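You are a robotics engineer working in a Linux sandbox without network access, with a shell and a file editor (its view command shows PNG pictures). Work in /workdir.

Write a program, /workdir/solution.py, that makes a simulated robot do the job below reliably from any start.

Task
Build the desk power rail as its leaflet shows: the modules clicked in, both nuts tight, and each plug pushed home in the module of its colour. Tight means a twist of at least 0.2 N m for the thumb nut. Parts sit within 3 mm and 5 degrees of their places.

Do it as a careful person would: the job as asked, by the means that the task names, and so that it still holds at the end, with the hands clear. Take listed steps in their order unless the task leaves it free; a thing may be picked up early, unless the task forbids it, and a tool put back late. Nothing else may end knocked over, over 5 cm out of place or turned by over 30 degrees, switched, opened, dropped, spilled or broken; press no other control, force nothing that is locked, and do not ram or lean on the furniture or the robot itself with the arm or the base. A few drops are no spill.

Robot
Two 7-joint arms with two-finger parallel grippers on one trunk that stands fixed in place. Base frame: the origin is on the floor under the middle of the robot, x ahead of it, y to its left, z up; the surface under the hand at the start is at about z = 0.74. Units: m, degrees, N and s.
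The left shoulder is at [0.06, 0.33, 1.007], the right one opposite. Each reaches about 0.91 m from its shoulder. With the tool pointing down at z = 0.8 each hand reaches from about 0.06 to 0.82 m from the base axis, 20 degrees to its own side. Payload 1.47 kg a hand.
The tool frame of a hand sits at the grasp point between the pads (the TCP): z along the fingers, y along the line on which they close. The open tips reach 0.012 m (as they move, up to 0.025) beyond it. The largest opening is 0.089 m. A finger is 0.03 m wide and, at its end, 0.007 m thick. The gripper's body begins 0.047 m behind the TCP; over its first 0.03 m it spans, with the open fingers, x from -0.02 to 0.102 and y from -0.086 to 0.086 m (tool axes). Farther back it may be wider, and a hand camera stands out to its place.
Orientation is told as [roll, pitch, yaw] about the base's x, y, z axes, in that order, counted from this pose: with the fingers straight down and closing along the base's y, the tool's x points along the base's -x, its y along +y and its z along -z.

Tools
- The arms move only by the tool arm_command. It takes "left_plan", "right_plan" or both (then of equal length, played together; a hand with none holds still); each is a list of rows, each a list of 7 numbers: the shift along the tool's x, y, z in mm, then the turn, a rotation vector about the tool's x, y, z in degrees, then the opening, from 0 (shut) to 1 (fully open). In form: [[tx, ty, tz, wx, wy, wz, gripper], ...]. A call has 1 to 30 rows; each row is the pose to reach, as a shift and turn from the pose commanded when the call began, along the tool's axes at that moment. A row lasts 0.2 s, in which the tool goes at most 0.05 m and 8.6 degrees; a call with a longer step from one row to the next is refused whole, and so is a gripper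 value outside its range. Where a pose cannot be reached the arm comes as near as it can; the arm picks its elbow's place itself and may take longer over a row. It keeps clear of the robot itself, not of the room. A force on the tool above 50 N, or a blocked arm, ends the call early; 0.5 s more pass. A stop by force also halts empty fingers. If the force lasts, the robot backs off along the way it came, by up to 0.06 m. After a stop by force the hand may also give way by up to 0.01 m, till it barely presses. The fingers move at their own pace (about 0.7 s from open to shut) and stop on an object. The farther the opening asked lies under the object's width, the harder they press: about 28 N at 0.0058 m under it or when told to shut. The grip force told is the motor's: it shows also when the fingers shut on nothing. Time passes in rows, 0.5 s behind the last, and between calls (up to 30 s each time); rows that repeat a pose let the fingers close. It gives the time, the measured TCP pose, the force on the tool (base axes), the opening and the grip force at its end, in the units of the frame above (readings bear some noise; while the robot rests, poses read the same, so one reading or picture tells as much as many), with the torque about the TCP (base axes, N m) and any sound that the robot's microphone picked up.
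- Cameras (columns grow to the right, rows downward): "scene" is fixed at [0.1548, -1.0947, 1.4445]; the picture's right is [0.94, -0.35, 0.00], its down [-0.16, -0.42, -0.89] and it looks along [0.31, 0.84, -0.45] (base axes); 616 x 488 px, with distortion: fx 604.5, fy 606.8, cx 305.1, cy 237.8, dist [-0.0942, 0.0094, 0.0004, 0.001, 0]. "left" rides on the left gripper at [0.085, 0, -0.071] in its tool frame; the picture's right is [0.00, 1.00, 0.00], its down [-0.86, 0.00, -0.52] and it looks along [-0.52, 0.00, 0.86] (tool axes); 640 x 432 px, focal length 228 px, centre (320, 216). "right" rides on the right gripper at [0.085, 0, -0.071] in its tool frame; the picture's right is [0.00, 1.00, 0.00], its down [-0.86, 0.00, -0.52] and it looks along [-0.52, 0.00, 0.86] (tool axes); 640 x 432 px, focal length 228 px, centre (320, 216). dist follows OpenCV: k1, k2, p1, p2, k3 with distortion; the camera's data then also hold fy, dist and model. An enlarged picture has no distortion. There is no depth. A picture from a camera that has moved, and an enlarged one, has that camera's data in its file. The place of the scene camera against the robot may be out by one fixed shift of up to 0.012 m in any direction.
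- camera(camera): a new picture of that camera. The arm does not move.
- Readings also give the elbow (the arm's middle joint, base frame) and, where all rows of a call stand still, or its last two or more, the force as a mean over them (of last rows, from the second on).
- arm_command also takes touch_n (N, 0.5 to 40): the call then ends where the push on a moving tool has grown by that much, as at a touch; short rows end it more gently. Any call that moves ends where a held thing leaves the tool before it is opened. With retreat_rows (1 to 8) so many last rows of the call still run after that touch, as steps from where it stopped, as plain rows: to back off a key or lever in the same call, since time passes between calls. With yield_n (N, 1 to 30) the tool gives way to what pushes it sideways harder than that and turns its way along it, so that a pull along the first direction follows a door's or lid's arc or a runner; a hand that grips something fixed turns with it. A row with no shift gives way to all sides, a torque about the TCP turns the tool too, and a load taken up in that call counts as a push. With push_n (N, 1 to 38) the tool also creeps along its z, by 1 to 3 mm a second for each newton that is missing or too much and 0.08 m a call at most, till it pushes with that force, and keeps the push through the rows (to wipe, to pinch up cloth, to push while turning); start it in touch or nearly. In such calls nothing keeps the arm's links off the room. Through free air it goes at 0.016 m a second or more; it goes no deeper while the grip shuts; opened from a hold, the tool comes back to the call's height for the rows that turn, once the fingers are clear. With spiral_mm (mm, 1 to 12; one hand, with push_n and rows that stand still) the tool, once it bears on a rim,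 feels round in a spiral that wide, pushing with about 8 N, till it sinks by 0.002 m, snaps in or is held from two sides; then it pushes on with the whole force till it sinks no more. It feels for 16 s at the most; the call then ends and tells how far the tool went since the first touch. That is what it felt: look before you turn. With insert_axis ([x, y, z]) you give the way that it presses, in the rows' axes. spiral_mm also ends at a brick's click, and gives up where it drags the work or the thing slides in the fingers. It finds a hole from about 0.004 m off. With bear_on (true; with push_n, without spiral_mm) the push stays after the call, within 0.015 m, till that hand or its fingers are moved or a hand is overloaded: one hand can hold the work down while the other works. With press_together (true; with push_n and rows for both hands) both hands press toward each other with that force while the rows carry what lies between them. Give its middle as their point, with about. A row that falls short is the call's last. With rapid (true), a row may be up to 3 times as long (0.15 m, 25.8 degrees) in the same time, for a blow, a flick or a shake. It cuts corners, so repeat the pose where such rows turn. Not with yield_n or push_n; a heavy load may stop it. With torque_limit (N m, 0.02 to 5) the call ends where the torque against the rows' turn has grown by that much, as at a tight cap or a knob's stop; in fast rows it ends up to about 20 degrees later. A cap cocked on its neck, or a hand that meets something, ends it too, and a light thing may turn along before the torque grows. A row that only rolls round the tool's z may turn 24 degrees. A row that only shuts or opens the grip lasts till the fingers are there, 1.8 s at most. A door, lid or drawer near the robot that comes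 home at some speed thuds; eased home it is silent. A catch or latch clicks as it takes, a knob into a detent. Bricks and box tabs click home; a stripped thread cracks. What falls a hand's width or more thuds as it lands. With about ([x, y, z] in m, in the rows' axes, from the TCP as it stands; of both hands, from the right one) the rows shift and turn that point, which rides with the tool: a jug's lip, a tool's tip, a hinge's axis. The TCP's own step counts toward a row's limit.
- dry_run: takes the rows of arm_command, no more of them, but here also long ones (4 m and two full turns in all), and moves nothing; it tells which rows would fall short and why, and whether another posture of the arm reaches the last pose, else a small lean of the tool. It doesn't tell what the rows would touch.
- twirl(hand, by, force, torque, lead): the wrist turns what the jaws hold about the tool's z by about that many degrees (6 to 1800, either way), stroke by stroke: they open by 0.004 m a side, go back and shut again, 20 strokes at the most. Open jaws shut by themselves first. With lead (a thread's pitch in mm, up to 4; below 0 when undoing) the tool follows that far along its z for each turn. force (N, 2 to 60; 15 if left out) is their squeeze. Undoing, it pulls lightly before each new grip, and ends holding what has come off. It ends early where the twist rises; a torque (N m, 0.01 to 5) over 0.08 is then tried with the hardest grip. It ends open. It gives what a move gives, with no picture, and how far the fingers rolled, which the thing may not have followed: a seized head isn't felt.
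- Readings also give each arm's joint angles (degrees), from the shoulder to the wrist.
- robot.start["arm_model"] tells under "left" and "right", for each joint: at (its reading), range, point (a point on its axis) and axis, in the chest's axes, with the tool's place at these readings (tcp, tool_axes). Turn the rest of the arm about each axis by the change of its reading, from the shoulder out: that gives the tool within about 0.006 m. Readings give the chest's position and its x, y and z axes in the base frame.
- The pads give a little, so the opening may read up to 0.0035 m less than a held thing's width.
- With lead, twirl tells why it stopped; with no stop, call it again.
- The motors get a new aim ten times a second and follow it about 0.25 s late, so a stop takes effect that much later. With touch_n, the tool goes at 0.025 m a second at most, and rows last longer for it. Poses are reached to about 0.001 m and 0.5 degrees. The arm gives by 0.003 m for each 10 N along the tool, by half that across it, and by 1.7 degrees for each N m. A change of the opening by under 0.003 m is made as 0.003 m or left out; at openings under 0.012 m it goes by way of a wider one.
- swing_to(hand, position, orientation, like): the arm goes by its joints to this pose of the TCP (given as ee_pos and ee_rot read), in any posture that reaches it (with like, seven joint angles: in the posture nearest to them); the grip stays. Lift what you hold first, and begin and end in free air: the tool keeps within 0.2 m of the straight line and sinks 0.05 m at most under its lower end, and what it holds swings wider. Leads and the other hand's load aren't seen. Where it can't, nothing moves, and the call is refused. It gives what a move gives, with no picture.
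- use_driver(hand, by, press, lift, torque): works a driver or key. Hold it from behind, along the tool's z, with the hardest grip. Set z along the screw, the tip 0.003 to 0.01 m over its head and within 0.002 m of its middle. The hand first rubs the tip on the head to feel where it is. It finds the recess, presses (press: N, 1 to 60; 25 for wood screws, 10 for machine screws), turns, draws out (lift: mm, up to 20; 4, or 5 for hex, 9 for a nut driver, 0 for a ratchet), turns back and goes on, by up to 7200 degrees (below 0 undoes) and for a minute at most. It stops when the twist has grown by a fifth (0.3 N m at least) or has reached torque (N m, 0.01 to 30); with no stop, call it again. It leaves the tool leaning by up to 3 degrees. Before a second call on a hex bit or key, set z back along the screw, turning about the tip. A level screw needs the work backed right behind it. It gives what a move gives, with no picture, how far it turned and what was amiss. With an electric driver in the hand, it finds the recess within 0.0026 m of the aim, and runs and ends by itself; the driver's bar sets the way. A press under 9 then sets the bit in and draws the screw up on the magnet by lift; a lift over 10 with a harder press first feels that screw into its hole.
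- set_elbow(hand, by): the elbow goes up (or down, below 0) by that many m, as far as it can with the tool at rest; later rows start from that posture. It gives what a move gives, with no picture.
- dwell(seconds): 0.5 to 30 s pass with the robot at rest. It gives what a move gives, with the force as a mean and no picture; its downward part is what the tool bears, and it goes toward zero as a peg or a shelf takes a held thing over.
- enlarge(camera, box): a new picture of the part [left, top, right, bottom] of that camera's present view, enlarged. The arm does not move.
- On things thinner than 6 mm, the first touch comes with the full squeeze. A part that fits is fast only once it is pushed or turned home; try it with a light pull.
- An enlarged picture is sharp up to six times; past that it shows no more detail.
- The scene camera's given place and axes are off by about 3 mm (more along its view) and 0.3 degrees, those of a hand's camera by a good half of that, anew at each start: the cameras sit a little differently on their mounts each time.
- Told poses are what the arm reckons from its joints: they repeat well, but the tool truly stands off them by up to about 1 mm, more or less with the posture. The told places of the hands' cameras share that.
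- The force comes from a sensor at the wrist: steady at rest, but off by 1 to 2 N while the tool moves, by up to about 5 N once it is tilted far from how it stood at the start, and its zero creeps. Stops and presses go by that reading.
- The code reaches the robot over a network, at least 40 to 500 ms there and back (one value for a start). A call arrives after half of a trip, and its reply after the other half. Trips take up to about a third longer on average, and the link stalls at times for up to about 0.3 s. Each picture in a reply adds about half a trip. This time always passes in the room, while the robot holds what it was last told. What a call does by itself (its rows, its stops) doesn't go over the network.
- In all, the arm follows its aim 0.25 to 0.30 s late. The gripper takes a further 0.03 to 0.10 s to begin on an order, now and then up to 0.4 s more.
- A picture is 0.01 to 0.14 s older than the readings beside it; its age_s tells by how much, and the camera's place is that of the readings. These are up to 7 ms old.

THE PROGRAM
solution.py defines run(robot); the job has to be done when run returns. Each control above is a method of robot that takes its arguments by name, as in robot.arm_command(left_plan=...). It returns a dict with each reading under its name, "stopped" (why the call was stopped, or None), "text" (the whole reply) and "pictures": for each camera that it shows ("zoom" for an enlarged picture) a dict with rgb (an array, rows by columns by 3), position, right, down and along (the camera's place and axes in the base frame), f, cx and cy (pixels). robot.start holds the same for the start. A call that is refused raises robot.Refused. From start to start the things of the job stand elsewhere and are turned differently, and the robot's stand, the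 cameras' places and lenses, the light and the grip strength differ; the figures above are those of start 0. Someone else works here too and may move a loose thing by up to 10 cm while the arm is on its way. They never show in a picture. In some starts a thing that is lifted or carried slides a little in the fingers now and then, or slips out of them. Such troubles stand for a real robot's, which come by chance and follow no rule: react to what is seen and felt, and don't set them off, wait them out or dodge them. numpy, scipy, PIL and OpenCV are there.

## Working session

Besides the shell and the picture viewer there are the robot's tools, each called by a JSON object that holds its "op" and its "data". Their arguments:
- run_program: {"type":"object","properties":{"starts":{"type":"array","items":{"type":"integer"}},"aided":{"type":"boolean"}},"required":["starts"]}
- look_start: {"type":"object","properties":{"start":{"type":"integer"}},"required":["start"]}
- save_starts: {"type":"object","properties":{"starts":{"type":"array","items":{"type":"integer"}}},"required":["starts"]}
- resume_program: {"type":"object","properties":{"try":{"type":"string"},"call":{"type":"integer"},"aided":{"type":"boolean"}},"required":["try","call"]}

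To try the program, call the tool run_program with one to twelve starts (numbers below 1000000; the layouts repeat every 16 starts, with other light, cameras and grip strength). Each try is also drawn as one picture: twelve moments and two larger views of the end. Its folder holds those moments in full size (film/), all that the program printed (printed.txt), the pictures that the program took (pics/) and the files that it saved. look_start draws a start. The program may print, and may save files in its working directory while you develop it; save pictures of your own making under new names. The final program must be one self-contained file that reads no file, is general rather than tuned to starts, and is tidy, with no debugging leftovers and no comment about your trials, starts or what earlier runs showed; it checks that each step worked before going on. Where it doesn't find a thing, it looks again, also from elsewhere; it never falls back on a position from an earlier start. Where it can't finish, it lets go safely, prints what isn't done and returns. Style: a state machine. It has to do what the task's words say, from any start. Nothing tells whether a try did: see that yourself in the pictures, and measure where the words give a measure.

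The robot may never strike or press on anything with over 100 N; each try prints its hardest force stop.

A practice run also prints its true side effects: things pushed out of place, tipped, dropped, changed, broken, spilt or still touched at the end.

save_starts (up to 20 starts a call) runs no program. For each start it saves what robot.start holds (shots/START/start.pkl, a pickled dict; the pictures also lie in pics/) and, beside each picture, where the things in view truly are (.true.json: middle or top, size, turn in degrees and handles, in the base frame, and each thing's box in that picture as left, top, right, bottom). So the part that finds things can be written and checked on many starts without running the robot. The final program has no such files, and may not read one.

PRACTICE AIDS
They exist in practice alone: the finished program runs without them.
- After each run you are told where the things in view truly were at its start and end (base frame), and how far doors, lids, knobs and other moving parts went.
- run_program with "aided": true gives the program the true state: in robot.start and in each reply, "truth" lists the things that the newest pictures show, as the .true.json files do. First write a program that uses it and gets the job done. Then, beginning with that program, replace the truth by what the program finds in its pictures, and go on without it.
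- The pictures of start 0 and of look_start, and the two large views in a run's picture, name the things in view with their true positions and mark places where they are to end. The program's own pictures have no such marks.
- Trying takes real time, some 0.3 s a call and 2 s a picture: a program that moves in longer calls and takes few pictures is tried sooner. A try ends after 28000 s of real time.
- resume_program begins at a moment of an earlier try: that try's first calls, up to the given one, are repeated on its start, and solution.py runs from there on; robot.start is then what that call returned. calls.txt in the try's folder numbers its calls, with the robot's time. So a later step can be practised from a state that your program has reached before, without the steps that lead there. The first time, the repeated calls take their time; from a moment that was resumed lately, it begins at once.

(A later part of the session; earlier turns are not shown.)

```bash
cd /workdir && cat src/f_kit.py src/i_plan.py
```

```text
# ------------------------------------------------------ the kit and its bench
# Sizes are in mm. The rail's frame lies on the board under the rail's middle, with x
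# leading away from the mains end and y toward the leaflet. A part's frame lies under
# its middle and has the rail's axes once the part is in its place.

RAIL_GUESS = pose([0.55, 0, 0.758], turn(Z, -90))
TABLE, FLOOR, WALL_TOP, STUD_X, STUD_TOP = -18.0, 5.0, 16.0, 181.0, 43.0
MODULE_HEIGHT, BLOCK_HEIGHT, PLATE, HOLDER_TOP, HOLDER_Y = 28.0, 22.0, 3.0, 20.0, 180.0
RIDGES = (-161, -115, -69, -23, 23, 46, 69, 92, 115, 138, 161)

RAIL = Shape(
    boxes=[box(400, (s * 23, s * 26)[::s], (0, 13.4)) for s in (-1, 1)]
    + [box(400, (s * 24.5, s * 26)[::s], (0, 15.8)) for s in (-1, 1)],
    drums=[box((s * STUD_X - 3, s * STUD_X + 3), 6, (FLOOR, STUD_TOP - 1)) for s in (-1, 1)],
    marks=[crosswise([x + s * 1.77 for x in RIDGES for s in (-1, 1)], 21, FLOOR),
           *(lengthwise(196, y, z) for y, z in ((23, FLOOR), (23, 13.4), (24.5, 15.8), (26, 15.8))),
           *(ring(s * STUD_X, 0, STUD_TOP, 4, 12) for s in (-1, 1))],
    bare=True)

NESTED_RAIL = Shape(
    boxes=[*RAIL.boxes, *(box(420, (s * 26.4, s * 37)[::s], (0, 7.4)) for s in (-1, 1)),
           *(box((s * 200.7, s * 210.2)[::s], 74, (0, 7.4)) for s in (-1, 1))],
    drums=RAIL.drums,
    marks=[RAIL.lines, crosswise([-210.2, -200.7, 200.7, 210.2], 22, 7.4), lengthwise(196, 37, 7.4)],
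    bare=True)

FASCIA = Shape(
    boxes=[box(400, (s * 20.4, s * 26)[::s], (8, 11)) for s in (-1, 1)]
    + [box(400, (s * 23, s * 26)[::s], (0, 8)) for s in (-1, 1)]
    + [box((s * 162, s * 200)[::s], 52, (8, 11)) for s in (-1, 1)],
    marks=[lengthwise(198, 26, 11), lengthwise(198, 26, 0), lengthwise(160, 20.4, 11),
           crosswise([-200, 200], 24, 11, 1.5 * MM), crosswise([-162, 162], 19, 11, 1.5 * MM),
           *(ring(s * STUD_X, 0, 11, 8) for s in (-1, 1))],
    bare=True)

BLOCK = Shape([box(33.6, 44.6, (0, BLOCK_HEIGHT))], marks=[ring(0, 0, z, 7.7) for z in (0, BLOCK_HEIGHT)])
NUT = Shape(drums=[box(25.2, 25.2, (5, 15)), box(14, 14, (0, 5))], marks=[ring(0, 0, z, 6.5) for z in (0, 15)])


def module(width, marks=(), extra=()):
    return Shape([box(width - 0.8, 44.8, (0.1, 21.6)), box(width, 39.3, (9.3, MODULE_HEIGHT)), *extra], marks=marks)


def port(x, y):
    return module(22.2, [frame(x, y, MODULE_HEIGHT)])


def plug(x, y, height, pin):
    return Shape([box(x, y, (0, height)), pin], rounding=2 * MM)


SOCKET = module(44.9, [ring(0, 0, MODULE_HEIGHT, 34.6, 40), *(ring(0, y, MODULE_HEIGHT, 5.4, 10) for y in (-9.5, 9.5))])
SWITCH = module(44.9, extra=[box(15.4, 25.4, (MODULE_HEIGHT, 31.6))])
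CHARGER = Shape([box(23.8, 35.6, (0, 34))], [box(4, (y - 2, y + 2), (-16, 0)) for y in (-9.5, 9.5)], rounding=2 * MM)

# Hue (degrees) and strength of each colour, on log channel ratios against a neutral grey.
COLOURS = {"red": (6, 1.05), "orange": (56, 1.1), "yellow": (82, 1.15), "gold": (77, 1.2),
           "green": (142, 0.87), "blue": (233, 0.72), "purple": (300, 0.67)}


class Part:
    """One loose thing of the kit: what it is, where it belongs and where it was last seen."""

    def __init__(self, name, kind, colour, shape, x, z, label=None, stand=None):
        self.name, self.kind, self.colour, self.shape = name, kind, colour, shape
        self.seat = pose(np.array([x, 0, z]) * MM)
        self.label, self.stand, self.looks = label, stand, (shape, colour)
        self.pose = self.last_seen = None
        self.placed = self.fast = self.sure_of_way = False

    @property
    def middle(self):
        return apply(self.pose, self.shape.middle)

    def forget(self):
        if self.pose is not None:
            self.last_seen, self.pose = self.middle, None


def leaflet_parts():
    """The parts in the order of the leaflet's steps."""
    top = FLOOR + MODULE_HEIGHT
    plate = FLOOR + BLOCK_HEIGHT + PLATE
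    return [
        Part("switch module", "module", "black", SWITCH, -138, FLOOR),
        Part("first white socket module", "module", "white", SOCKET, -92, FLOOR),
        Part("second white socket module", "module", "white", SOCKET, -46, FLOOR),
        Part("red socket module", "module", "red", SOCKET, 0, FLOOR, label="middle"),
        Part("blank module", "module", "white", module(22.2), 34.5, FLOOR),
        Part("usb module", "module", "orange", port(5.8, 13.3), 57.5, FLOOR, label="end"),
        Part("phone module", "module", "yellow", port(7.8, 10.4), 80.5, FLOOR, label="end"),
        Part("network module", "module", "blue", port(9.2, 12.9), 103.5, FLOOR, label="end"),
        Part("audio module", "module", "green", module(22.2, [ring(0, 0, MODULE_HEIGHT, 4, 10)]), 126.5, FLOOR, label="end"),
        Part("video module", "module", "purple", port(5.8, 15.3), 149.5, FLOOR, label="end"),
        Part("first end block", "block", "grey", BLOCK, -STUD_X, FLOOR),
        Part("second end block", "block", "grey", BLOCK, STUD_X, FLOOR),
        Part("fascia", "fascia", "grey", FASCIA, 0, plate - 11),
        Part("first thumb nut", "nut", "gold", NUT, -STUD_X, plate),
        Part("second thumb nut", "nut", "gold", NUT, STUD_X, plate),
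        Part("red charger", "plug", "red", CHARGER, 0, top, stand=-300),
        Part("usb stick", "plug", "orange", plug(8.8, 17.7, 26.5, box(4.5, 12, (-10, 0))), 57.5, top, stand=-240),
        Part("network tester", "plug", "blue", plug(13.8, 15.8, 28.5, box(8, 11.6, (-12, 0))), 103.5, top, stand=-185),
        Part("video stick", "plug", "purple", plug(11.8, 25.8, 40, box(4.5, 14, (-10, 0))), 149.5, top, stand=-130),
    ]


BOARD = Shape([box((-386, 390), (-76, 243), (-60, 0))], bare=True)
HOLDER = Shape([box((-325, -110), (155, 205), (0, HOLDER_TOP))])
CHANNEL = Shape([*NESTED_RAIL.boxes, box(400, 46, (0, FLOOR))], RAIL.drums, bare=True)
CLOTH = Shape([box((-800, -412), (-140, 235), (-60, TABLE + 4))], bare=True)
FURNITURE = Shape([box((-800, 540), (-335, 258), (-80, TABLE)), box((560, 900), (-230, 300), (-80, 130))], bare=True)
LEAFLET = Shape([box(1400, (0, 420), (-40, 0))], bare=True)
LEAFLET_FOOT = pose(np.array([0, 256, TABLE]) * MM, turn(X, 60))
SEARCH_AREA = box((-560, 545), (-320, 256), 2000)


def tip_depth(gap):
    """How far the finger tips reach beyond the TCP at this opening."""
    return np.sqrt(0.055 ** 2 - (0.035465 - (FULL_GAP - gap) / 2) ** 2) - 0.030039


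def finger_boxes(gap, opening=None):
    """Pad, finger and two links on each side, over all gaps from `gap` up to `opening`."""
    opening = gap if opening is None else opening
    inner, outer, tip, back = gap / MM / 2, opening / MM / 2, tip_depth(gap) / MM - 1, tip_depth(opening) / MM - 1
    sizes = [(32.6, 0, 6.5, -38, 0), (17, 6, 12, -42, -7.5), (26, 0, 30, -70, -42), (26, 30, 48, -90, -53)]
    return np.array([box(x, (s * (inner + y0), s * (outer + y1))[::s], (back + z0, tip + z1))
                     for x, y0, y1, z0, z1 in sizes for s in (-1, 1)])


HAND_BOXES = np.array([box((-23, 29), 104, (-85, -47)), box(76, 104, (-160, -85)), box((-58, -30), 38, (-124, -82)),
                       box((73, 109), 50, (-102, -66)), box((30, 85), 30, (-130, -90)), box(100, 100, (-280, -160))])


def finger_shape(gap):
    return Shape([*finger_boxes(gap), box((-23, 29), 104, (-70, -47))], bare=True)


FINGER_TIPS = Shape([box(1, 1, (-60, -59))], bare=True, marks=[
    stroke(np.array(a) * [MM, s * MM, MM], np.array(b) * [MM, s * MM, MM], spacing * MM) for s in (-1, 1)
    for a, b, spacing in (((16.3, 50.8, -2), (16.3, 50.8, 8), 0.5), ((15.3, 47.2, 10.6), (15.3, 49.8, 10.6), 0.15),
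                          ((-11, 44.4, 11), (11, 44.4, 11), 1.0), ((-15, 44.4, -8), (-15, 44.4, 7), 0.8))])


# ------------------------------------------------------ planning grasps and moves

PAD_WIDTH, HOVER = 32.6 * MM, 45 * MM
LEAN_RANGE, DROP_ANGLE = (-35, 64), 15

# For each kind of part: the axes along which the fingers may close as it goes in, how far the hand
# may lean then, the height (mm) above its seat at which it is lined up, and the height at which it
# rests once it has found its way in.
Fitting = collections.namedtuple("Fitting", "axes lean entry rest")
FITTINGS = {"module": Fitting("y", 16, 32, 4.5), "block": Fitting("xy", 21, 42, 1.8), "fascia": Fitting("y", 11, 29, 2.2),
            "nut": Fitting("xy", 26, 17, 8.5), "plug": Fitting("xy", 61, 21, 6.5)}

# `hold` is the tool's pose in the part's frame, `goal` the pose that the part is to be given.
Move = collections.namedtuple("Move", "part arm hold width opening goal final")


def hand_boxes(gap, opening=None):
    return np.concatenate([finger_boxes(gap, opening), HAND_BOXES])


def tilts(poses):
    return np.degrees(np.arccos(np.clip(-poses[..., 2, 2], -1, 1)))


def way_out(tool):
    """The direction nearest to straight up in which the fingers slide off a part."""
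    return unit(Z - tool[2, 1] * tool[:3, 1])


def raised(poses, height):
    return np.array([shifted(T, height * way_out(T)) for T in poses])


@functools.cache
def holds(shape):
    """For each line along which the fingers can close: its name, the width, tool poses and their costs."""
    if shape is NUT:
        lines = [("x", turn(Z, yaw), 25.2 * MM, box(0, 1, (5, 15))) for yaw in range(0, 180, 30)]
    elif shape is FASCIA:
        lines = [("y", turn(Z, 90), 52 * MM, box(0, 50, (0, 11)))]
    else:
        size = shape.bounds[1] - shape.bounds[0]
        lines = []
        for axis, name in enumerate("xy" if shape.rounding or shape is SWITCH else "xyz"):
            wide = np.array([b for b in shape.boxes if axis == 2 or b[1, axis] - b[0, axis] > size[axis] - 1.5 * MM])
            face = np.array([wide[:, 0].min(axis=0), wide[:, 1].max(axis=0)])
            lines.append((name, np.roll(np.eye(3), -axis, axis=1), size[axis], np.roll(face, -axis, axis=1)))
    groups = []
    for name, axes, width, face in lines:
        centre, size = axes @ face.mean(axis=0), face[1] - face[0]
        points = np.array(list(itertools.product([0], *[np.linspace(-0.47, 0.47, 14)] * 2))) * size @ axes.T
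        shifts = np.array(list(itertools.product(np.arange(-10.5, 11, 1.75), [0], np.arange(-14, 12, 1.5)))) * MM
        poses, costs = [], []
        for side, spin in itertools.product((1, -1), range(0, 360, 5)):
            closing, approach = side * axes[:, 0], turn(axes[:, 0], spin) @ -axes[:, 2]
            R = np.column_stack([np.cross(closing, approach), closing, approach])
            local = points @ R - shifts[:, None]
            cover = ((np.abs(local[..., 0]) < PAD_WIDTH / 2) & (local[..., 2] < 0)).mean(axis=1)
            keep = cover > (0.32 if shape is NUT else 0.2)
            poses += [pose(centre + R @ (shift - tip_depth(width) * Z), R) for shift in shifts[keep]]
            costs += list(1.5 * np.maximum(0.7 - cover[keep], 0) + np.abs(shifts[keep] / MM) @ [0.02, 0, 0.004])
        groups.append((name, width, np.array(poses), np.array(costs)))
    return groups


def best_of_each_turn(poses, costs):
    """Indices of the cheapest pose for each rotation, the cheapest first."""
    order = np.argsort(costs)
    keys = np.round(poses[order, :3, :3].reshape(len(order), 9), 3) + 0.0
    return order[np.sort(np.unique(keys, axis=0, return_index=True)[1])]


def tightness(gaps):
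    """The cost of passing close to things; infinite where the hand would touch."""
    return np.where(gaps > 1.2 * MM, 0.8 * (1 - np.minimum(gaps / (4.5 * MM), 1)), np.inf)


class Planner:
    """Chooses grasps, resting places, viewpoints and routes that are clear and in reach."""

    def __init__(self, bench, arms):
        self.bench, self.arms = bench, arms
        self.chance, self.whim = np.random.default_rng(0), 0.0

    def vary(self, count):
        """Noise on costs, so that a retry is not the same try again."""
        return self.whim * self.chance.random(count)

    @staticmethod
    def strain(arm, poses, height=HOVER):
        """The cost of an arm's posture at these poses and above them; infinite out of reach."""
        slack = arm.chain.solve(np.concatenate([poses, raised(poses, height)]))[1].reshape(2, -1).min(axis=0)
        return np.where(slack > 5, np.maximum(30 - slack, 0) / 30, np.inf)

    def grasps(self, part, margin):
        """The clear grasps of a part where it lies, in groups as `holds` gives them."""
        room = self.bench.room(part)
        for name, width, poses, costs in holds(part.shape):
            tools = part.pose @ poses
            tips = tools[:, 2, 3] + tip_depth(width) * tools[:, 2, 2] - np.abs(tools[:, 2, 0]) * (PAD_WIDTH / 2 - 2 * MM)
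            keep = (tilts(tools) < 62) & (np.abs(tools[:, 2, 1]) < 0.62) & (tips > part.shape.lowest(part.pose))
            if keep.any():
                tools = tools[keep]
                cost = costs[keep] + tightness(room.clearance(hand_boxes(width, width + margin), tools, 5 * MM))
                cost += 0.012 * tilts(tools) + np.abs(tools[:, 2, 1]) + self.vary(len(cost))
                if np.isfinite(cost).any():
                    yield name, width, poses[keep][np.isfinite(cost)], cost[np.isfinite(cost)]

    def seats(self, part):
        """The poses in which a part counts as being in its place."""
        step = 30 if part.kind == "nut" else 360 if part.label or part.kind == "plug" else 180
        return [self.bench.seat(part) @ pose(R=turn(Z, yaw)) for yaw in range(0, 360, step)]

    def direct(self, part, grasps, margin):
        """The best move that takes a part straight to its seat, or None."""
        fitting, room, options = FITTINGS[part.kind], self.bench.room(part), []
        for (name, width, poses, costs), seat in itertools.product(grasps, self.seats(part)):
            keep = tilts(seat @ poses) < fitting.lean
            if name in fitting.axes and keep.any():
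                tools = seat @ poses[keep]
                cost = costs[keep] + tightness(room.clearance(hand_boxes(width, width + 8 * MM), tools, 5 * MM))
                cost += 0.05 * tilts(tools) - 0.15 * tools[:, :3, 0] @ seat[:3, 0] * (part.kind == "module")
                options += [(cost[i], poses[keep][i], width, seat) for i in best_of_each_turn(tools, cost) if np.isfinite(cost[i])]
        options = sorted(options, key=first)[:150]
        if not options:
            return None
        costs, poses, widths, seats = map(np.array, zip(*options))
        totals = np.array([costs + self.strain(arm, part.pose @ poses) + 1.5 * self.strain(arm, seats @ poses)
                           + 0.3 * (arm.sign * part.pose[1, 3] < 0) for arm in self.arms])
        a, i = np.unravel_index(totals.argmin(), totals.shape)
        if np.isfinite(totals[a, i]):
            return Move(part, self.arms[a], poses[i], widths[i], widths[i] + margin, seats[i], True)

    @staticmethod
    def set_downs(part, width, poses):
        """For each face that these grasps can bring down: the hand's leans and their costs."""
        closing = poses[0, :3, 1]
        across = Z if abs(closing[2]) < 0.5 else X
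        hand = np.vstack([corners(b) for b in hand_boxes(width)])
        for up in (turn(closing, spin) @ across for spin in (0, 90, 180, 270)):
            rise = abs(up[2]) if part.kind == "block" else up[2]
            if part.kind == "plug" and abs(rise) > 0.5 or part.kind == "fascia" and rise < 0.5:
                continue
            wanted = np.degrees(np.arctan2(poses[:, :3, 0] @ up, -poses[:, :3, 2] @ up))
            for slant in (0, 0.5 * DROP_ANGLE, DROP_ANGLE):
                leans = wanted - slant * np.sign(wanted)
                tool_up = np.column_stack([np.sin(np.radians(leans)), 0 * leans, -np.cos(np.radians(leans))])
                part_up = np.einsum("njk,nk->nj", poses[:, :3, :3], tool_up)
                gaps = (tool_up @ hand.T).min(axis=1) + (poses[:, :3, 3] * part_up).sum(axis=1) \
                    - (part_up @ part.shape.hull.T).min(axis=1)
                costs = 10 * (1 - rise) + 0.5 * abs(up[1]) + 0.012 * np.abs(leans) + 0.025 * slant + tightness(gaps)
                yield leans, np.where((leans > LEAN_RANGE[0]) & (leans < LEAN_RANGE[1]), costs, np.inf)

    def resting_place(self, part, arm, hold, width, lean, start):
        """A free pose on the table for the part in this hold, where an arm that reaches its seat can take it."""
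        bench, seat = self.bench, self.bench.seat(part)
        room, level = bench.room(part), bench.rail[2, 3] + TABLE * MM
        spots = apply(bench.rail, np.array(list(itertools.product(range(-300, 301, 50), (-145, -205), [TABLE]))) * MM)
        others = Room(bench.known(part) + [(BOARD, bench.rail)])
        spots = spots[others.distances(spots).min(axis=1) > 55 * MM + (part.shape.radius if part.kind == "fascia" else 0) / 8]
        above = np.array([pose(p + 0.03 * Z, hand_down(180)) for p in (seat[:3, 3] + 0.03 * Z, *spots)])
        strains = np.array([self.strain(other, above) for other in self.arms])
        onward = (strains[:, :1] + strains[:, 1:]).min(axis=0) + 2 * np.linalg.norm(spots - seat[:3, 3], axis=1)
        goals = np.array([part.shape.resting(hand_down(yaw, lean) @ hold[:3, :3].T, spot, level)
                          for spot in spots for yaw in range(0, 360, 30)]).reshape(-1, 4, 4)
        tools = goals @ hold
        costs = np.repeat(onward, 12) + 2 * np.linalg.norm(tools[:, :3, 3] - start[:3, 3], axis=1) + self.vary(len(tools))
        costs += 0.1 * (1 - tools[:, :3, 1] @ start[:3, 1]) + np.where(others.clearance(part.shape.solids, goals) > 12 * MM, 0, np.inf)
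        costs += 3 * tightness(others.clearance(hand_boxes(width, width + 12 * MM), tools) / 3)
        costs += np.where(room.clearance(HAND_BOXES, tools) > 4 * MM, 0, np.inf)
        keep = np.isfinite(costs)
        if keep.any():
            costs = costs[keep] + 1.5 * self.strain(arm, tools[keep])
            if np.isfinite(costs.min()):
                return goals[keep][costs.argmin()]

    def transfer(self, part, grasps, margin):
        """The best move that sets a part down on the table, as nearly upright as can be, or None."""
        options = []
        for _, width, poses, costs in grasps:
            for leans, extra in self.set_downs(part, width, poses):
                options += [(costs[i] + extra[i], poses[i], width, leans[i])
                            for i in best_of_each_turn(poses, costs + extra) if np.isfinite(extra[i])]
        if not options:
            return None
        costs, poses, widths, leans = map(np.array, zip(*sorted(options, key=first)[:600]))
        totals = np.array([costs + self.strain(arm, part.pose @ poses) + 0.3 * (arm.sign * part.pose[1, 3] < 0) for arm in self.arms])
        for a, i in list(zip(*np.unravel_index(np.argsort(totals, axis=None), totals.shape)))[:8]:
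            if np.isfinite(totals[a, i]):
                goal = self.resting_place(part, self.arms[a], poses[i], widths[i], leans[i], part.pose @ poses[i])
                if goal is not None:
                    return Move(part, self.arms[a], poses[i], widths[i], widths[i] + margin, goal, False)

    def next_move(self, part, may_seat=True):
        """A move that brings the part to its seat or nearer to being seated, or None."""
        for margin in (14 * MM, 7 * MM):
            grasps = list(self.grasps(part, margin))
            move = may_seat and self.direct(part, grasps, margin) or self.transfer(part, grasps, margin)
            if move:
                return move

    def put_away(self, move):
        """A place on the table for a part that is already in the hand, or None."""
        part, start = move.part, move.arm.tool
        ways = [(costs[0], leans[0]) for leans, costs in self.set_downs(part, move.width, move.hold[None])]
        for cost, lean in sorted(ways)[:3]:
            goal = self.resting_place(part, move.arm, move.hold, move.width, lean if np.isfinite(cost) else 0, start)
            if goal is not None:
                return move._replace(goal=goal, final=False)

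    def viewpoints(self, place, height=0.2, baseline=0.16):
        """An arm and two poses of its tool from which the camera sees the place."""
        options = []
        jitter = 0.08 * (self.vary(3) - self.whim / 2)
        for yaw, lean, back in itertools.product((180, 135, -135, 90, -90), (15, 30, 45), (0, 0.05, 0.1, 0.15)):
            R = hand_down(yaw, lean)
            eyes = place + jitter + np.array([[-back, side * baseline / 2, height] for side in (-1, 1)])
            local = (place - eyes) @ R @ NOMINAL_MOUNT[:3, :3]
            if (np.abs(local[:, :2] / local[:, 2:] - [0, -0.3]) < [0.8, 0.36]).all():
                options.append((abs(yaw % 360 - 180) / 90 + lean / 45 + 8 * back, [pose(eye - R @ NOMINAL_MOUNT[:3, 3], R) for eye in eyes]))
        costs, pairs = map(np.array, zip(*options))
        tools = pairs.reshape(-1, 4, 4)
        blocked = np.where(self.bench.room().clearance(hand_boxes(FULL_GAP), tools) > 14 * MM, 0, np.inf)
        totals = np.array([costs + (self.strain(arm, tools, 0) + blocked).reshape(-1, 2).sum(axis=1)
                           + 0.3 * (arm.sign * place[1] < 0) for arm in self.arms])
        a, i = np.unravel_index(totals.argmin(), totals.shape)
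        if not np.isfinite(totals[a, i]):
            raise Setback("no view of the place is in reach")
        return self.arms[a], sorted(pairs[i], key=lambda T: apart(T, self.arms[a].aim)[0])

    def upright(self, tips, gap, yaws, present):
        """An arm, the present one if it can, and a pose of its tool with the finger tips straight down at a place."""
        tools = np.array([pose(tips + tip_depth(gap) * Z, hand_down(heading(self.bench.rail) + yaw)) for yaw in yaws])
        costs = tightness(self.bench.room().clearance(hand_boxes(gap), raised(tools, 3 * MM), 5 * MM))
        costs += [apart(T, present.aim)[1] / 500 for T in tools]
        totals = np.array([costs + self.strain(arm, tools) + 0.5 * (arm is not present) for arm in self.arms])
        a, i = np.unravel_index(totals.argmin(), totals.shape)
        if not np.isfinite(totals[a, i]):
            raise Setback("there is no room for the fingers")
        return self.arms[a], tools[i]

    def route(self, arm, goal, load=None):
        """Rows that go up, across and down to the goal, no higher than it takes to be clear."""
        room = self.bench.room(*([load.part] if load else [])) if self.bench.rail is not None else None
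        start, step, best = arm.aim, 25 * MM if load else ROW_SHIFT, (-np.inf, None)
        for lift in np.array([0, 12, 25, 40, 60, 85, 120, 160]) * MM:
            top = min(start[2, 3], goal[2, 3]) + lift
            up, over = (shifted(T, max(top - T[2, 3], 0) * Z) for T in (start, goal))
            for wind in (0, -1, 1):
                across = np.array([up, *arm.path(over, up, 15 * MM, wind)])
                if room and (room.clearance(hand_boxes(*sorted([arm.gap, arm.opening])), across).min() < 12 * MM or
                             load and room.clearance(load.part.shape.solids, across @ inverse(load.hold)).min() < 12 * MM):
                    continue
                rows = [T for a, b, w in ((start, up, 0), (up, over, wind), (over, goal, 0))
                        if w or apart(a, b)[0] > 0.5 * MM or apart(a, b)[1] > 0.3 for T in arm.path(b, a, step, w)] or [goal]
                slack = arm.follows(rows)
                best = max(best, (slack, rows), key=first)
                if slack > 4:
                    return rows
        if best[0] > -20:
            return best[1]
```

```bash
cd /workdir && cat src/h_bench.py; cat dev/wrap.py dev/build.py dev/summ.py dev/seg.py dev/ed.py
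```

```text
# --------------------------------------------------------- the bench as known

class Room:
    """The solids of (shape, pose) pairs as boxes, to be kept clear of."""

    def __init__(self, things):
        solids = [(solid, T) for shape, T in things for solid in shape.solids]
        self.centres = np.array([apply(T, solid.mean(axis=0)) for solid, T in solids])
        self.axes = np.array([T[:3, :3] for _, T in solids])
        self.halves = np.array([(solid[1] - solid[0]) / 2 for solid, _ in solids])

    def local(self, points, which=slice(None)):
        return np.einsum("...ok,okj->...oj", points[..., None, :] - self.centres[which], self.axes[which])

    def distances(self, points, which=slice(None)):
        return np.linalg.norm(np.maximum(np.abs(self.local(points, which)) - self.halves[which], 0), axis=-1)

    def clearance(self, boxes, poses, far=15 * MM):
        """For each pose, the least gap (up to `far`) between the room and boxes that ride with it."""
        poses = np.asarray(poses)
        R, halves = poses[:, :3, :3], (boxes[:, 1] - boxes[:, 0]) / 2
        centres, radii = boxes.mean(axis=1) @ R.transpose(0, 2, 1) + poses[:, None, :3, 3], np.linalg.norm(halves, axis=1)
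        gaps = np.full(len(poses), far)
        for b, (half, radius) in enumerate(zip(halves, radii)):
            n, o = np.nonzero(self.distances(centres[:, b]) < radius + far)
            own = R[n].transpose(0, 2, 1) @ self.axes[o]
            ways = np.concatenate([own, np.broadcast_to(np.eye(3), own.shape),
                                   np.cross(own[:, :, None], np.eye(3)).reshape(-1, 9, 3)], axis=1)
            ways /= np.maximum(np.linalg.norm(ways, axis=2, keepdims=True), 1e-6)
            offset = np.einsum("nk,nkj->nj", centres[n, b] - self.centres[o], self.axes[o])
            gap = (np.abs(ways @ offset[..., None]) - np.abs(ways) @ self.halves[o][..., None])[..., 0] \
                - np.abs(ways @ own.transpose(0, 2, 1)) @ half
            np.minimum.at(gaps, n, gap.max(axis=1))
        return gaps

    def heights(self, places):
        """The height of the topmost surface at each place."""
        start, way = self.local(places * [1, 1, 0]), self.axes[:, 2] + 1e-12
        a, b = (-self.halves - start) / way, (self.halves - start) / way
        bottom, top = np.minimum(a, b).max(axis=2), np.maximum(a, b).min(axis=2)
        return np.where(bottom < top, top, 0.0).max(axis=1)


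class Bench:
    """The rail's pose and the parts, and what follows from them."""

    def __init__(self):
        self.rail, self.parts, self.decoys = None, leaflet_parts(), []

    def seat(self, part):
        return self.rail @ part.seat

    def host(self, plug):
        return next(part for part in self.parts if part.kind == "module" and part.colour == plug.colour)

    def known(self, *without):
        return [(part.shape, part.pose) for part in self.parts if part.pose is not None and part not in without]

    def fixtures(self):
        return [(shape, self.rail) for shape in (BOARD, HOLDER, CHANNEL, CLOTH, FURNITURE)] \
            + [(LEAFLET, self.rail @ LEAFLET_FOOT)]

    def room(self, *without):
        return Room(self.fixtures() + self.known(*without))

    def screens(self, place, *without, rail=True, span=0.1):
        """Gives, for a picture, what may hide things round this place."""
        things = [(shape, T, 0.7 * MM) for shape, T in self.known(*without)]
        things += [(shape, self.rail, -1.5 * MM) for shape in (BOARD, HOLDER, CHANNEL)[:2 + rail]]
        things = [thing for thing in things if Room([thing[:2]]).distances(place).min() < span]
        return lambda picture: [*things, (picture.fingers, picture.tool, 1.5 * MM)]

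    def levels(self, place, *without):
        """The heights of the surfaces on which something round this place may rest."""
        around = place + np.vstack([ring(0, 0, 0, d, n)[:, :3] for d, n in ((10, 5), (35, 12), (70, 16))])
        heights = self.room(*without).heights(around)
        heights = heights[(heights > self.rail[2, 3] - 0.025) & (heights < self.rail[2, 3] + 0.04)]
        values, counts = np.unique(np.round(heights / (0.5 * MM)) * 0.5 * MM, return_counts=True)
        return sorted(values[np.argsort(-counts)][:3]) or [self.rail[2, 3] + TABLE * MM]

    def within(self, limits, points, margin=0.0):
        local = apply(inverse(self.rail), points)[..., :2]
        return ((local > limits[0, :2] - margin) & (local < limits[1, :2] + margin)).all(axis=-1)

    def sight_rail(self, place, pictures, loose=(), along=2.0, reach=0.09):
        """The rail's pose as these pictures show it round a place; gives (score, pose)."""
        back = inverse(self.rail)
        members = [(RAIL, np.eye(4))] + [(part.shape, part.seat) for part in self.parts if part.placed
                                         and Room([(part.shape, self.seat(part))]).distances(place).min() < reach]
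        things = [(shape, T, 1.5 * MM) for shape, T in loose]

        def screens(picture):
            return [*things, (picture.fingers, picture.tool, 1.5 * MM)]

        assembly = Assembly(members, apply(back, place), reach)
        return fit(assembly, self.rail, pictures, WIDE[2:] + FINE, (along, 2, 1, 0.15, 0.15, 0.5), screens, self.rail[:3, :3])[::-1]

    def white_balance(self, pictures):
        """A camera's colour cast, from the bare board."""
        grid = np.stack(np.meshgrid(np.arange(-370, 370, 8), np.arange(-64, 230, 8), 0), axis=-1).reshape(-1, 3) * MM
        grid = grid[(np.abs(grid[:, 0]) > 215 * MM) | (np.abs(grid[:, 1] - 42 * MM) > 85 * MM)]
        colours = np.vstack([sample(picture, apply(self.rail, grid)) for picture in pictures])
        return np.median(tones(colours, 0)[1], axis=0) - BOARD_TINT

    def plans(self, pictures):
        """The pictures redrawn over the whole bench, with the known parts left out."""
        centre = apply(self.rail, SEARCH_AREA.mean(axis=0) + 10 * MM * Z)
        half = np.abs(self.rail[:2, :2]) @ (SEARCH_AREA[1, :2] - SEARCH_AREA[0, :2]) / 2
        return [Plan(picture, centre, half, 2.5 * MM, self.known()) for picture in pictures]

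    def spots(self, colour, plans, count=4):
        """(Strength, place) pairs where something of this colour shows that is not accounted for."""
        points = plans[0].points
        wood = self.within(BOARD.bounds, points, -10 * MM) & ~self.within(CHANNEL.bounds, points, 2 * MM)
        votes = views = 0
        for plan in plans:
            paint = likeness(colour, plan.tint)
            if colour == "white":
                paint *= ramp(plan.contrast, 0.12, 0.28)
            elif colour == "black":
                paint = np.maximum(paint * ramp(-plan.contrast, 0.25, 0.5), 0.5 * likeness("red", plan.tint))
            elif colour == "grey":
                paint *= wood * (1 - ramp(np.abs(plan.contrast + 0.1), 0.25, 0.45))
            votes, views = votes + paint * plan.seen, views + plan.seen
        share = (votes / np.maximum(views, 1) * self.within(SEARCH_AREA, points)).astype(np.float32)
        share = cv2.GaussianBlur(share, (0, 0), 5.5 if colour == "black" else 3.5)
        peaks = (share >= cv2.dilate(share, np.ones((13, 13), np.uint8))) & (share > 0.15)
        found = []
        for strength, place in sorted(zip(share[peaks], points[peaks]), key=first, reverse=True):
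            weight = np.maximum(share * (np.linalg.norm(points - place, axis=2) < 25 * MM) - 0.5 * strength, 0)
            if all(np.linalg.norm(place - other) > 25 * MM for _, other in found):
                found.append((float(strength), np.tensordot(weight, points, 2) / weight.sum()))
        return [spot for spot in found[:count] if spot[0] > 0.4 * found[0][0]]

    def outlines(self, part, pictures):
        """Places round where a part was last seen whose edges look like its own."""
        place, levels = part.last_seen, self.levels(part.last_seen, part)
        plans = [Plan(p, [*place[:2], np.mean(levels) + 12 * MM], 0.17, 2 * MM, self.known()) for p in self.showing(place, pictures)]
        poses = [part.shape.resting(R, place, level) for R in attitudes(part, True) for level in levels]
        found = match(part.shape, poses, plans, 0.11, part.colour)
        return [(0.4, apply(T, part.shape.middle)) for T in distinct(found, part, 3)]

    def showing(self, place, pictures, count=2):
        """The pictures that show a place best."""
        def border(picture):
            pixel = picture.project(place)
            return min(*pixel, *(picture.size - pixel)) / picture.f * np.linalg.norm(picture.eye - place)
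        ranked = sorted(pictures, key=border, reverse=True)
        return [p for p in ranked if border(p) > 22 * MM][:count] or ranked[:1]

    def examine(self, part, place, pictures, **options):
        return recognise(part, self.showing(place, pictures), place, self.levels(place, part),
                         self.screens(place, part), **options)

    def find_missing(self, pictures, least=0.2):
        """Share out the things that the pictures show among the parts that have no pose."""
        missing = [part for part in self.parts if part.pose is None and part.kind != "fascia"]
        plans, places, found = self.plans(pictures), [], {}
        for part in {part.looks: part for part in missing}.values():
            spots = self.spots(part.colour, plans)
            if part.last_seen is not None and part.colour not in COLOURS:
                spots += self.outlines(part, pictures)
            for strength, place in spots:
                score, T = self.examine(part, place, pictures, good=0.45)
                middle = apply(T, part.shape.middle)
                if score > least and Room(self.known() + [(CHANNEL, self.rail)]).distances(middle).min() > 2 * MM:
                    k = next((k for k, other in enumerate(places) if np.linalg.norm(other - middle) < 21 * MM), len(places))
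                    places[k:k + 1] = places[k:k + 1] or [middle]
                    doubts = sum(looks == part.looks and np.linalg.norm(middle - other) < 20 * MM for looks, other in self.decoys)
                    entry = score * (0.3 + 0.7 * ramp(strength, 0.1, 0.85)) * 0.4 ** doubts, tidy(part, T)
                    found[part.looks, k] = max(entry, found.get((part.looks, k), entry), key=first)
        scores = np.array([[found.get((part.looks, k), [0])[0] for k in range(len(places))] for part in missing])
        for i, k in zip(*linear_sum_assignment(scores.reshape(len(missing), len(places)), maximize=True)):
            if scores[i, k]:
                missing[i].pose = found[missing[i].looks, k][1]

    def in_holder(self, plug, pictures):
        """The pose of a plug if it stands in its holder, else None."""
        T = self.rail @ pose(np.array([plug.stand, HOLDER_Y, HOLDER_TOP]) * MM)
        views, screens = self.showing(T[:3, 3], pictures, 3), self.screens(T[:3, 3], plug)
        T, score = fit(plug.shape, T, views, WIDE, STANDING, screens)
        if score > 0.2 and painted(plug, T, views, screens) > 0.5:
            return T

    def still_there(self, part, pictures):
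        """Whether the pictures show a part where it is believed to lie."""
        place = part.middle
        score, T = settle(part, part.pose, self.showing(place, pictures), self.levels(place, part), self.screens(place, part))
        return score > 0.22 and np.linalg.norm(apply(T, part.shape.middle) - place) < 6 * MM

    def offset_from_seat(self, part, pictures):
        """The part's pose in the frame of its seat if it is in or just above it, else None."""
        seat = self.seat(part)
        screens = self.screens(seat[:3, 3], part, span=part.shape.radius + 0.06)
        found = [fit(part.shape, shifted(seat, height * MM * Z), pictures, NEAR, (2, 2, 4, 4, 4, 2), screens)[::-1]
                 for height in (0, 3, 6, 9)]
        score, T = max(found, key=first)
        if score > 0.25 and (part.kind == "fascia" or painted(part, T, pictures, screens) > 0.4):
            _, rail = self.sight_rail(seat[:3, 3], pictures, [(part.shape, T)], reach=part.shape.radius + 0.06)
            return inverse(rail @ part.seat) @ T

    def find_fascia(self, pictures, near):
        """Search round a pose for the fascia; gives (score, pose)."""
        fascia = next(part for part in self.parts if part.kind == "fascia")
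        screens, found = self.screens(near[:3, 3], fascia, span=0.3), []
        levels = {*self.levels(near[:3, 3], fascia), self.rail[2, 3]}
        poses = [pose([*near[:2, 3], level], turn(Z, heading(near) + yaw)) for yaw in np.arange(-45, 46, 1.5) for level in levels]
        hidden = [] if self.within(CHANNEL.bounds, near[:3, 3]) else [(CHANNEL, self.rail)]
        for picture in self.showing(near[:3, 3], pictures):
            plan = Plan(picture, [*near[:2, 3], min(levels)], 0.36, 2 * MM, hidden)
            for _, T in match(FASCIA, poses, [plan], 0.12)[:3]:
                found.append(fit(FASCIA, T, pictures, WIDE + FINE, screens=screens)[::-1])
        return max(found, key=first)


def find_rail(picture):
    """Search a wide picture for the rail; gives (score, pose)."""
    plan = Plan(picture, RAIL_GUESS[:3, 3], (0.3, 0.5), 2 * MM)
    poses = [RAIL_GUESS @ pose(R=turn(Z, yaw)) for yaw in np.arange(-30, 31, 1.5)]
    rough = match(NESTED_RAIL, poses, [plan], (0.16, 0.27))[:3]
    return max((fit(NESTED_RAIL, T, [picture], WIDE, (20, 20, 3, 0.1, 0.1, 5))[::-1] for _, T in rough), key=first)


# ---- development logging
import pickle, time, traceback, os
_LOG = open('log.txt', 'w')
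_S = dict(calls=0, job=None, truth={}, t0=time.time())
np.set_printoptions(precision=1, suppress=True, linewidth=250)
def say(*a): print(*a, file=_LOG, flush=True)
def _notes(reply):
    return [l[:150] for l in reply['text'].split('\n') if l and not l.startswith(('left_', 'right_', 'time', 'chest')) and 'joints allow' not in l]
def _p(T): return '%s r%s' % (T[:3, 3] / MM, rotvec(T[:3, :3]))
_call = Link.__call__
def _logged(self, name, **k):
    _S['calls'] += 1
    r = _call(self, name, **k)
    job = _S['job']
    for t in r.get('truth', []): _S['truth'].setdefault(t['name'], {}); _S['last'] = r['truth']
    if name in ('camera', 'enlarge'): return r
    side = k.get('hand') or ('left' if 'left_plan' in k else 'right')
    g = lambda n: r[f'{side}_{n}']
    opts = {a: (np.round(b, 2).tolist() if not isinstance(b, str) else b) for a, b in k.items() if not a.endswith('_plan') and a not in ('hand', 'like', 'position', 'orientation', 'insert_axis')}
    n = [x.replace('; the commanded pose', '|').split('|')[0] for x in _notes(r)]
    say('    #%d t%.0f %s %s%s %s' % (_S['calls'], r['time'], side[0], name[:3], len(k.get(side + '_plan', [])), opts or ''), np.array(g('ee_pos')) / MM, g('ee_rot'), 'F', g('contact_force'), 'gap %.1f' % (g('finger_gap') / MM), n or '')
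    return r
Link.__call__ = _logged
_wrap = Arm.wrap
def _keep(self, shot):
    p = _wrap(self, shot); p.name = 'p%04d' % _S['calls']
    pickle.dump(dict(f=p.f, cx=p.centre[0], cy=p.centre[1], camera=p.camera, tool=p.tool, gap=p.gap, balance=self.balance, extra=_S.pop('last', None),
                     png=cv2.imencode('.png', p.rgb[:, :, ::-1])[1].tobytes()), open(p.name + '.pkl', 'wb'))
    say('    #%d picture' % _S['calls'])
    return p
Arm.wrap = _keep
def _snapshot(job, state):
    b = job.bench; ix = lambda p: None if p is None else b.parts.index(p)
    return dict(state=state.name, rail=b.rail, parts=[{k: v for k, v in vars(p).items() if k not in ('shape', 'looks')} for p in b.parts],
                arms=[{k: (v if k != 'told_mounts' else v[-20:]) for k, v in vars(a).items() if k not in ('link', 'chain')} for a in job.arms], arm=job.arms.index(job.arm), part=ix(job.part),
                move=None if job.move is None else (ix(job.move.part), job.arms.index(job.move.arm), *job.move[2:]), whim=job.planner.whim,
                job={k: v for k, v in vars(job).items() if k not in ('link', 'bench', 'arms', 'planner', 'arm', 'part', 'move')}, calls=_S['calls'])
def _restore(job, s):
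    b = job.bench; b.rail = s['rail']
    for p, d in zip(b.parts, s['parts']): vars(p).update(d)
    for a, d in zip(job.arms, s['arms']): vars(a).update(d)
    job.arm = job.arms[s['arm']]; job.part = None if s['part'] is None else b.parts[s['part']]
    job.move = None if s['move'] is None else Move(b.parts[s['move'][0]], job.arms[s['move'][1]], *s['move'][2:])
    job.planner.whim = s['whim']; vars(job).update(s['job']); _S['calls'] = s['calls']
    return State[s['state']]
def _state(state):
    f = getattr(Job, state.name.lower())
    def g(self):
        say('%s %s  call %d t%.0f real %.0f' % (state.name, self.part.name if self.part else '', _S['calls'], self.link.readings['time'], time.time() - _S['t0']))
        pickle.dump(_snapshot(self, state), open('s%04d_%s.pkl' % (_S['calls'], state.name), 'wb'))
        try: r = f(self)
        except Setback as e:
            say('  !!SETBACK', state.name, self.part.name if self.part else '', e); raise
        if state is State.PLAN and self.move:
            m = self.move; say('  move', m.part.name, m.arm.side, 'final' if m.final else 'transfer', 'w%.0f' % (m.width / MM), 'lean %.0f>%.0f' % (tilts(m.part.pose @ m.hold), tilts(m.goal @ m.hold)), 'goal', _p(m.goal))
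        if state is State.LOCATE: say('  located', self.part.middle / MM, 'tilt %.0f' % angle(self.part.pose[:3, 2], Z), 'head %.0f' % heading(self.part.pose), self.part.sure_of_way)
        if state is State.FIND_RAIL: say('  rail', _p(self.bench.rail))
        if state is State.SURVEY: say('  survey', [(p.name[:10], None if p.pose is None else np.round(p.middle / MM).astype(int).tolist()) for p in self.bench.parts if not p.placed])
        return r
    setattr(Job, state.name.lower(), g)
for _s in State:
    if _s is not State.DONE: _state(_s)
def _trace(owner, name, fmt):
    f = getattr(owner, name) if owner else globals()[name]
    def g(*a, **k):
        r = f(*a, **k); say('  ' + name, fmt(r, *a, **k)); return r
    setattr(owner, name, g) if owner else globals().__setitem__(name, g)
_trace(None, 'held_pose', lambda r, part, hold, pic: '%.2f shift(tool) %s' % (r[0], _p(inverse(pic.tool) @ r[1] @ hold)))
_trace(None, 'find_rail', lambda r, pic: '%.2f %s' % (r[0], _p(r[1])))
_trace(Bench, 'sight_rail', lambda r, b, place, *a, **k: '%.2f off %s r%s' % (r[0], (apply(r[1] @ inverse(b.rail), place) - place) / MM, rotvec((inverse(b.rail) @ r[1])[:3, :3])))
_trace(Bench, 'offset_from_seat', lambda r, *a: 'None' if r is None else _p(r))
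_trace(Bench, 'examine', lambda r, b, part, *a, **k: '%s %.2f %s tilt %.0f' % (part.name, r[0], apply(r[1], part.shape.middle) / MM, angle(r[1][:3, 2], Z)))
_trace(Job, 'height_over_seat', lambda r, j: '%.1f' % r)
_trace(Arm, 'calibrate', lambda r, a: '%s %s' % (r, _p(inverse(NOMINAL_MOUNT) @ a.mount)))
_fit = fit
def fit(*a, **k):
    r = _fit(*a, **k)
    import sys
    who = sys._getframe(1).f_code.co_name
    if who in ('pick', 'locate', 'find_rail'): say('  fit', who, '%.2f' % r[1], 'moved', (apply(r[0], a[0].middle) - apply(a[1], a[0].middle)) / MM, '%.1f deg' % apart(r[0], a[1])[1])
    return r
RESUME = None
def run(robot):
    job = _S['job'] = Job(robot) if RESUME is None else None
    try:
        if RESUME is None: job.run()
        else:
            import base64
            s, first_readings = pickle.loads(base64.b64decode(RESUME))
            robot.start.update({k: v for k, v in first_readings.items() if k not in robot.start})
            job = _S['job'] = Job(robot); job.run(_restore(job, s))
    except Exception:
        say(traceback.format_exc()); raise
    say('END', job.trouble, [p.name for p in job.bench.parts if not p.placed])
import glob,sys,pickle,base64
src=''.join(open(f).read() for f in sorted(glob.glob('/workdir/src/[a-j]_*.py')))
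if 'final' not in sys.argv:
    w=open('/workdir/dev/wrap.py').read()
    for a in sys.argv[1:]:
        if a.endswith('.pkl'):
            s=pickle.load(open(a,'rb')); n=int(a.split('start')[1].split('/')[0])%16
            st=pickle.load(open(f'/workdir/shots/{n}/start.pkl','rb')); st={k:v for k,v in st.items() if k not in('pictures','truth')}
            w=w.replace('RESUME = None','RESUME = %r'%base64.b64encode(pickle.dumps((s,st))).decode()); print('resume at call',s['calls'],s['state'])
        elif a.endswith('.py'): w+=open(a).read()
    src+=w
open('/workdir/solution.py','w').write(src)
compile(src,'solution.py','exec')
import sys,glob,re
for d in sorted(glob.glob('/workdir/runs/%s_*/'%sys.argv[1])):
    L=open(d+'log.txt').read().split('\n'); out=[]; call=0; last=None
    for l in L:
        m=re.match(r'([A-Z_]+) (.*?)\s+call (\d+) t(\d+) real (\d+)',l)
        if m:
            call=m[3]; last=m
            if m[1] in('PRESS','SURVEY','PREPARE') and int(call)>30: out.append(f'{m[1]}:{m[2][:12]}@{call}')
        if 'SETBACK' in l: out.append(f'\n   !{call}'+l[11:110])
        if 'spiral' in l: out.append('sp:%s@%s'%(last[2][:10],l.split()[0]))
        for w in ('pop','thud','crack','above 50','blocked','out of reach','too high','exceed'):
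            if w in l and l.startswith('    #'): out.append(f'<{w}{l.split()[0]}>')
        if l.startswith(('END','Traceback')): out.append('\n   '+l[:200])
    print(d[14:-1],'t',last[4],'real',last[5],' '.join(out))
import sys,re
d,a,b=sys.argv[1],int(sys.argv[2]),int(sys.argv[3]); c=0
import glob
for l in open(glob.glob('/workdir/runs/%s*/log.txt'%d)[0]):
    m=re.match(r'\s+#(\d+)',l)
    if m: c=int(m[1])
    if a<=c<=b and not l.endswith(' picture\n'):
        l=re.sub(r"stopped in row (\d+) \(\w+ hand\): ",r'STOP\1 ',l).replace('the force on the tool changed by as much as was asked','touch').replace('it sank and bears again, or is held from two sides','sank').replace("tool went since the first touch",'went').replace("'push_n'",'P').replace("'touch_n'",'T').replace("'spiral_mm'",'S').replace(', ',',')
        print(re.sub(' +',' ',l.rstrip())[:230])
def sub(fn,a,b,n=1):
    fn='/workdir/'+fn; s=open(fn).read(); assert a in s,(fn,a); open(fn,'w').write(s.replace(a,b,n))
def between(fn,a,b,new):
    fn='/workdir/'+fn; s=open(fn).read(); i=s.index(a); j=s.index(b,i+1); open(fn,'w').write(s[:i]+new+s[j:])
```

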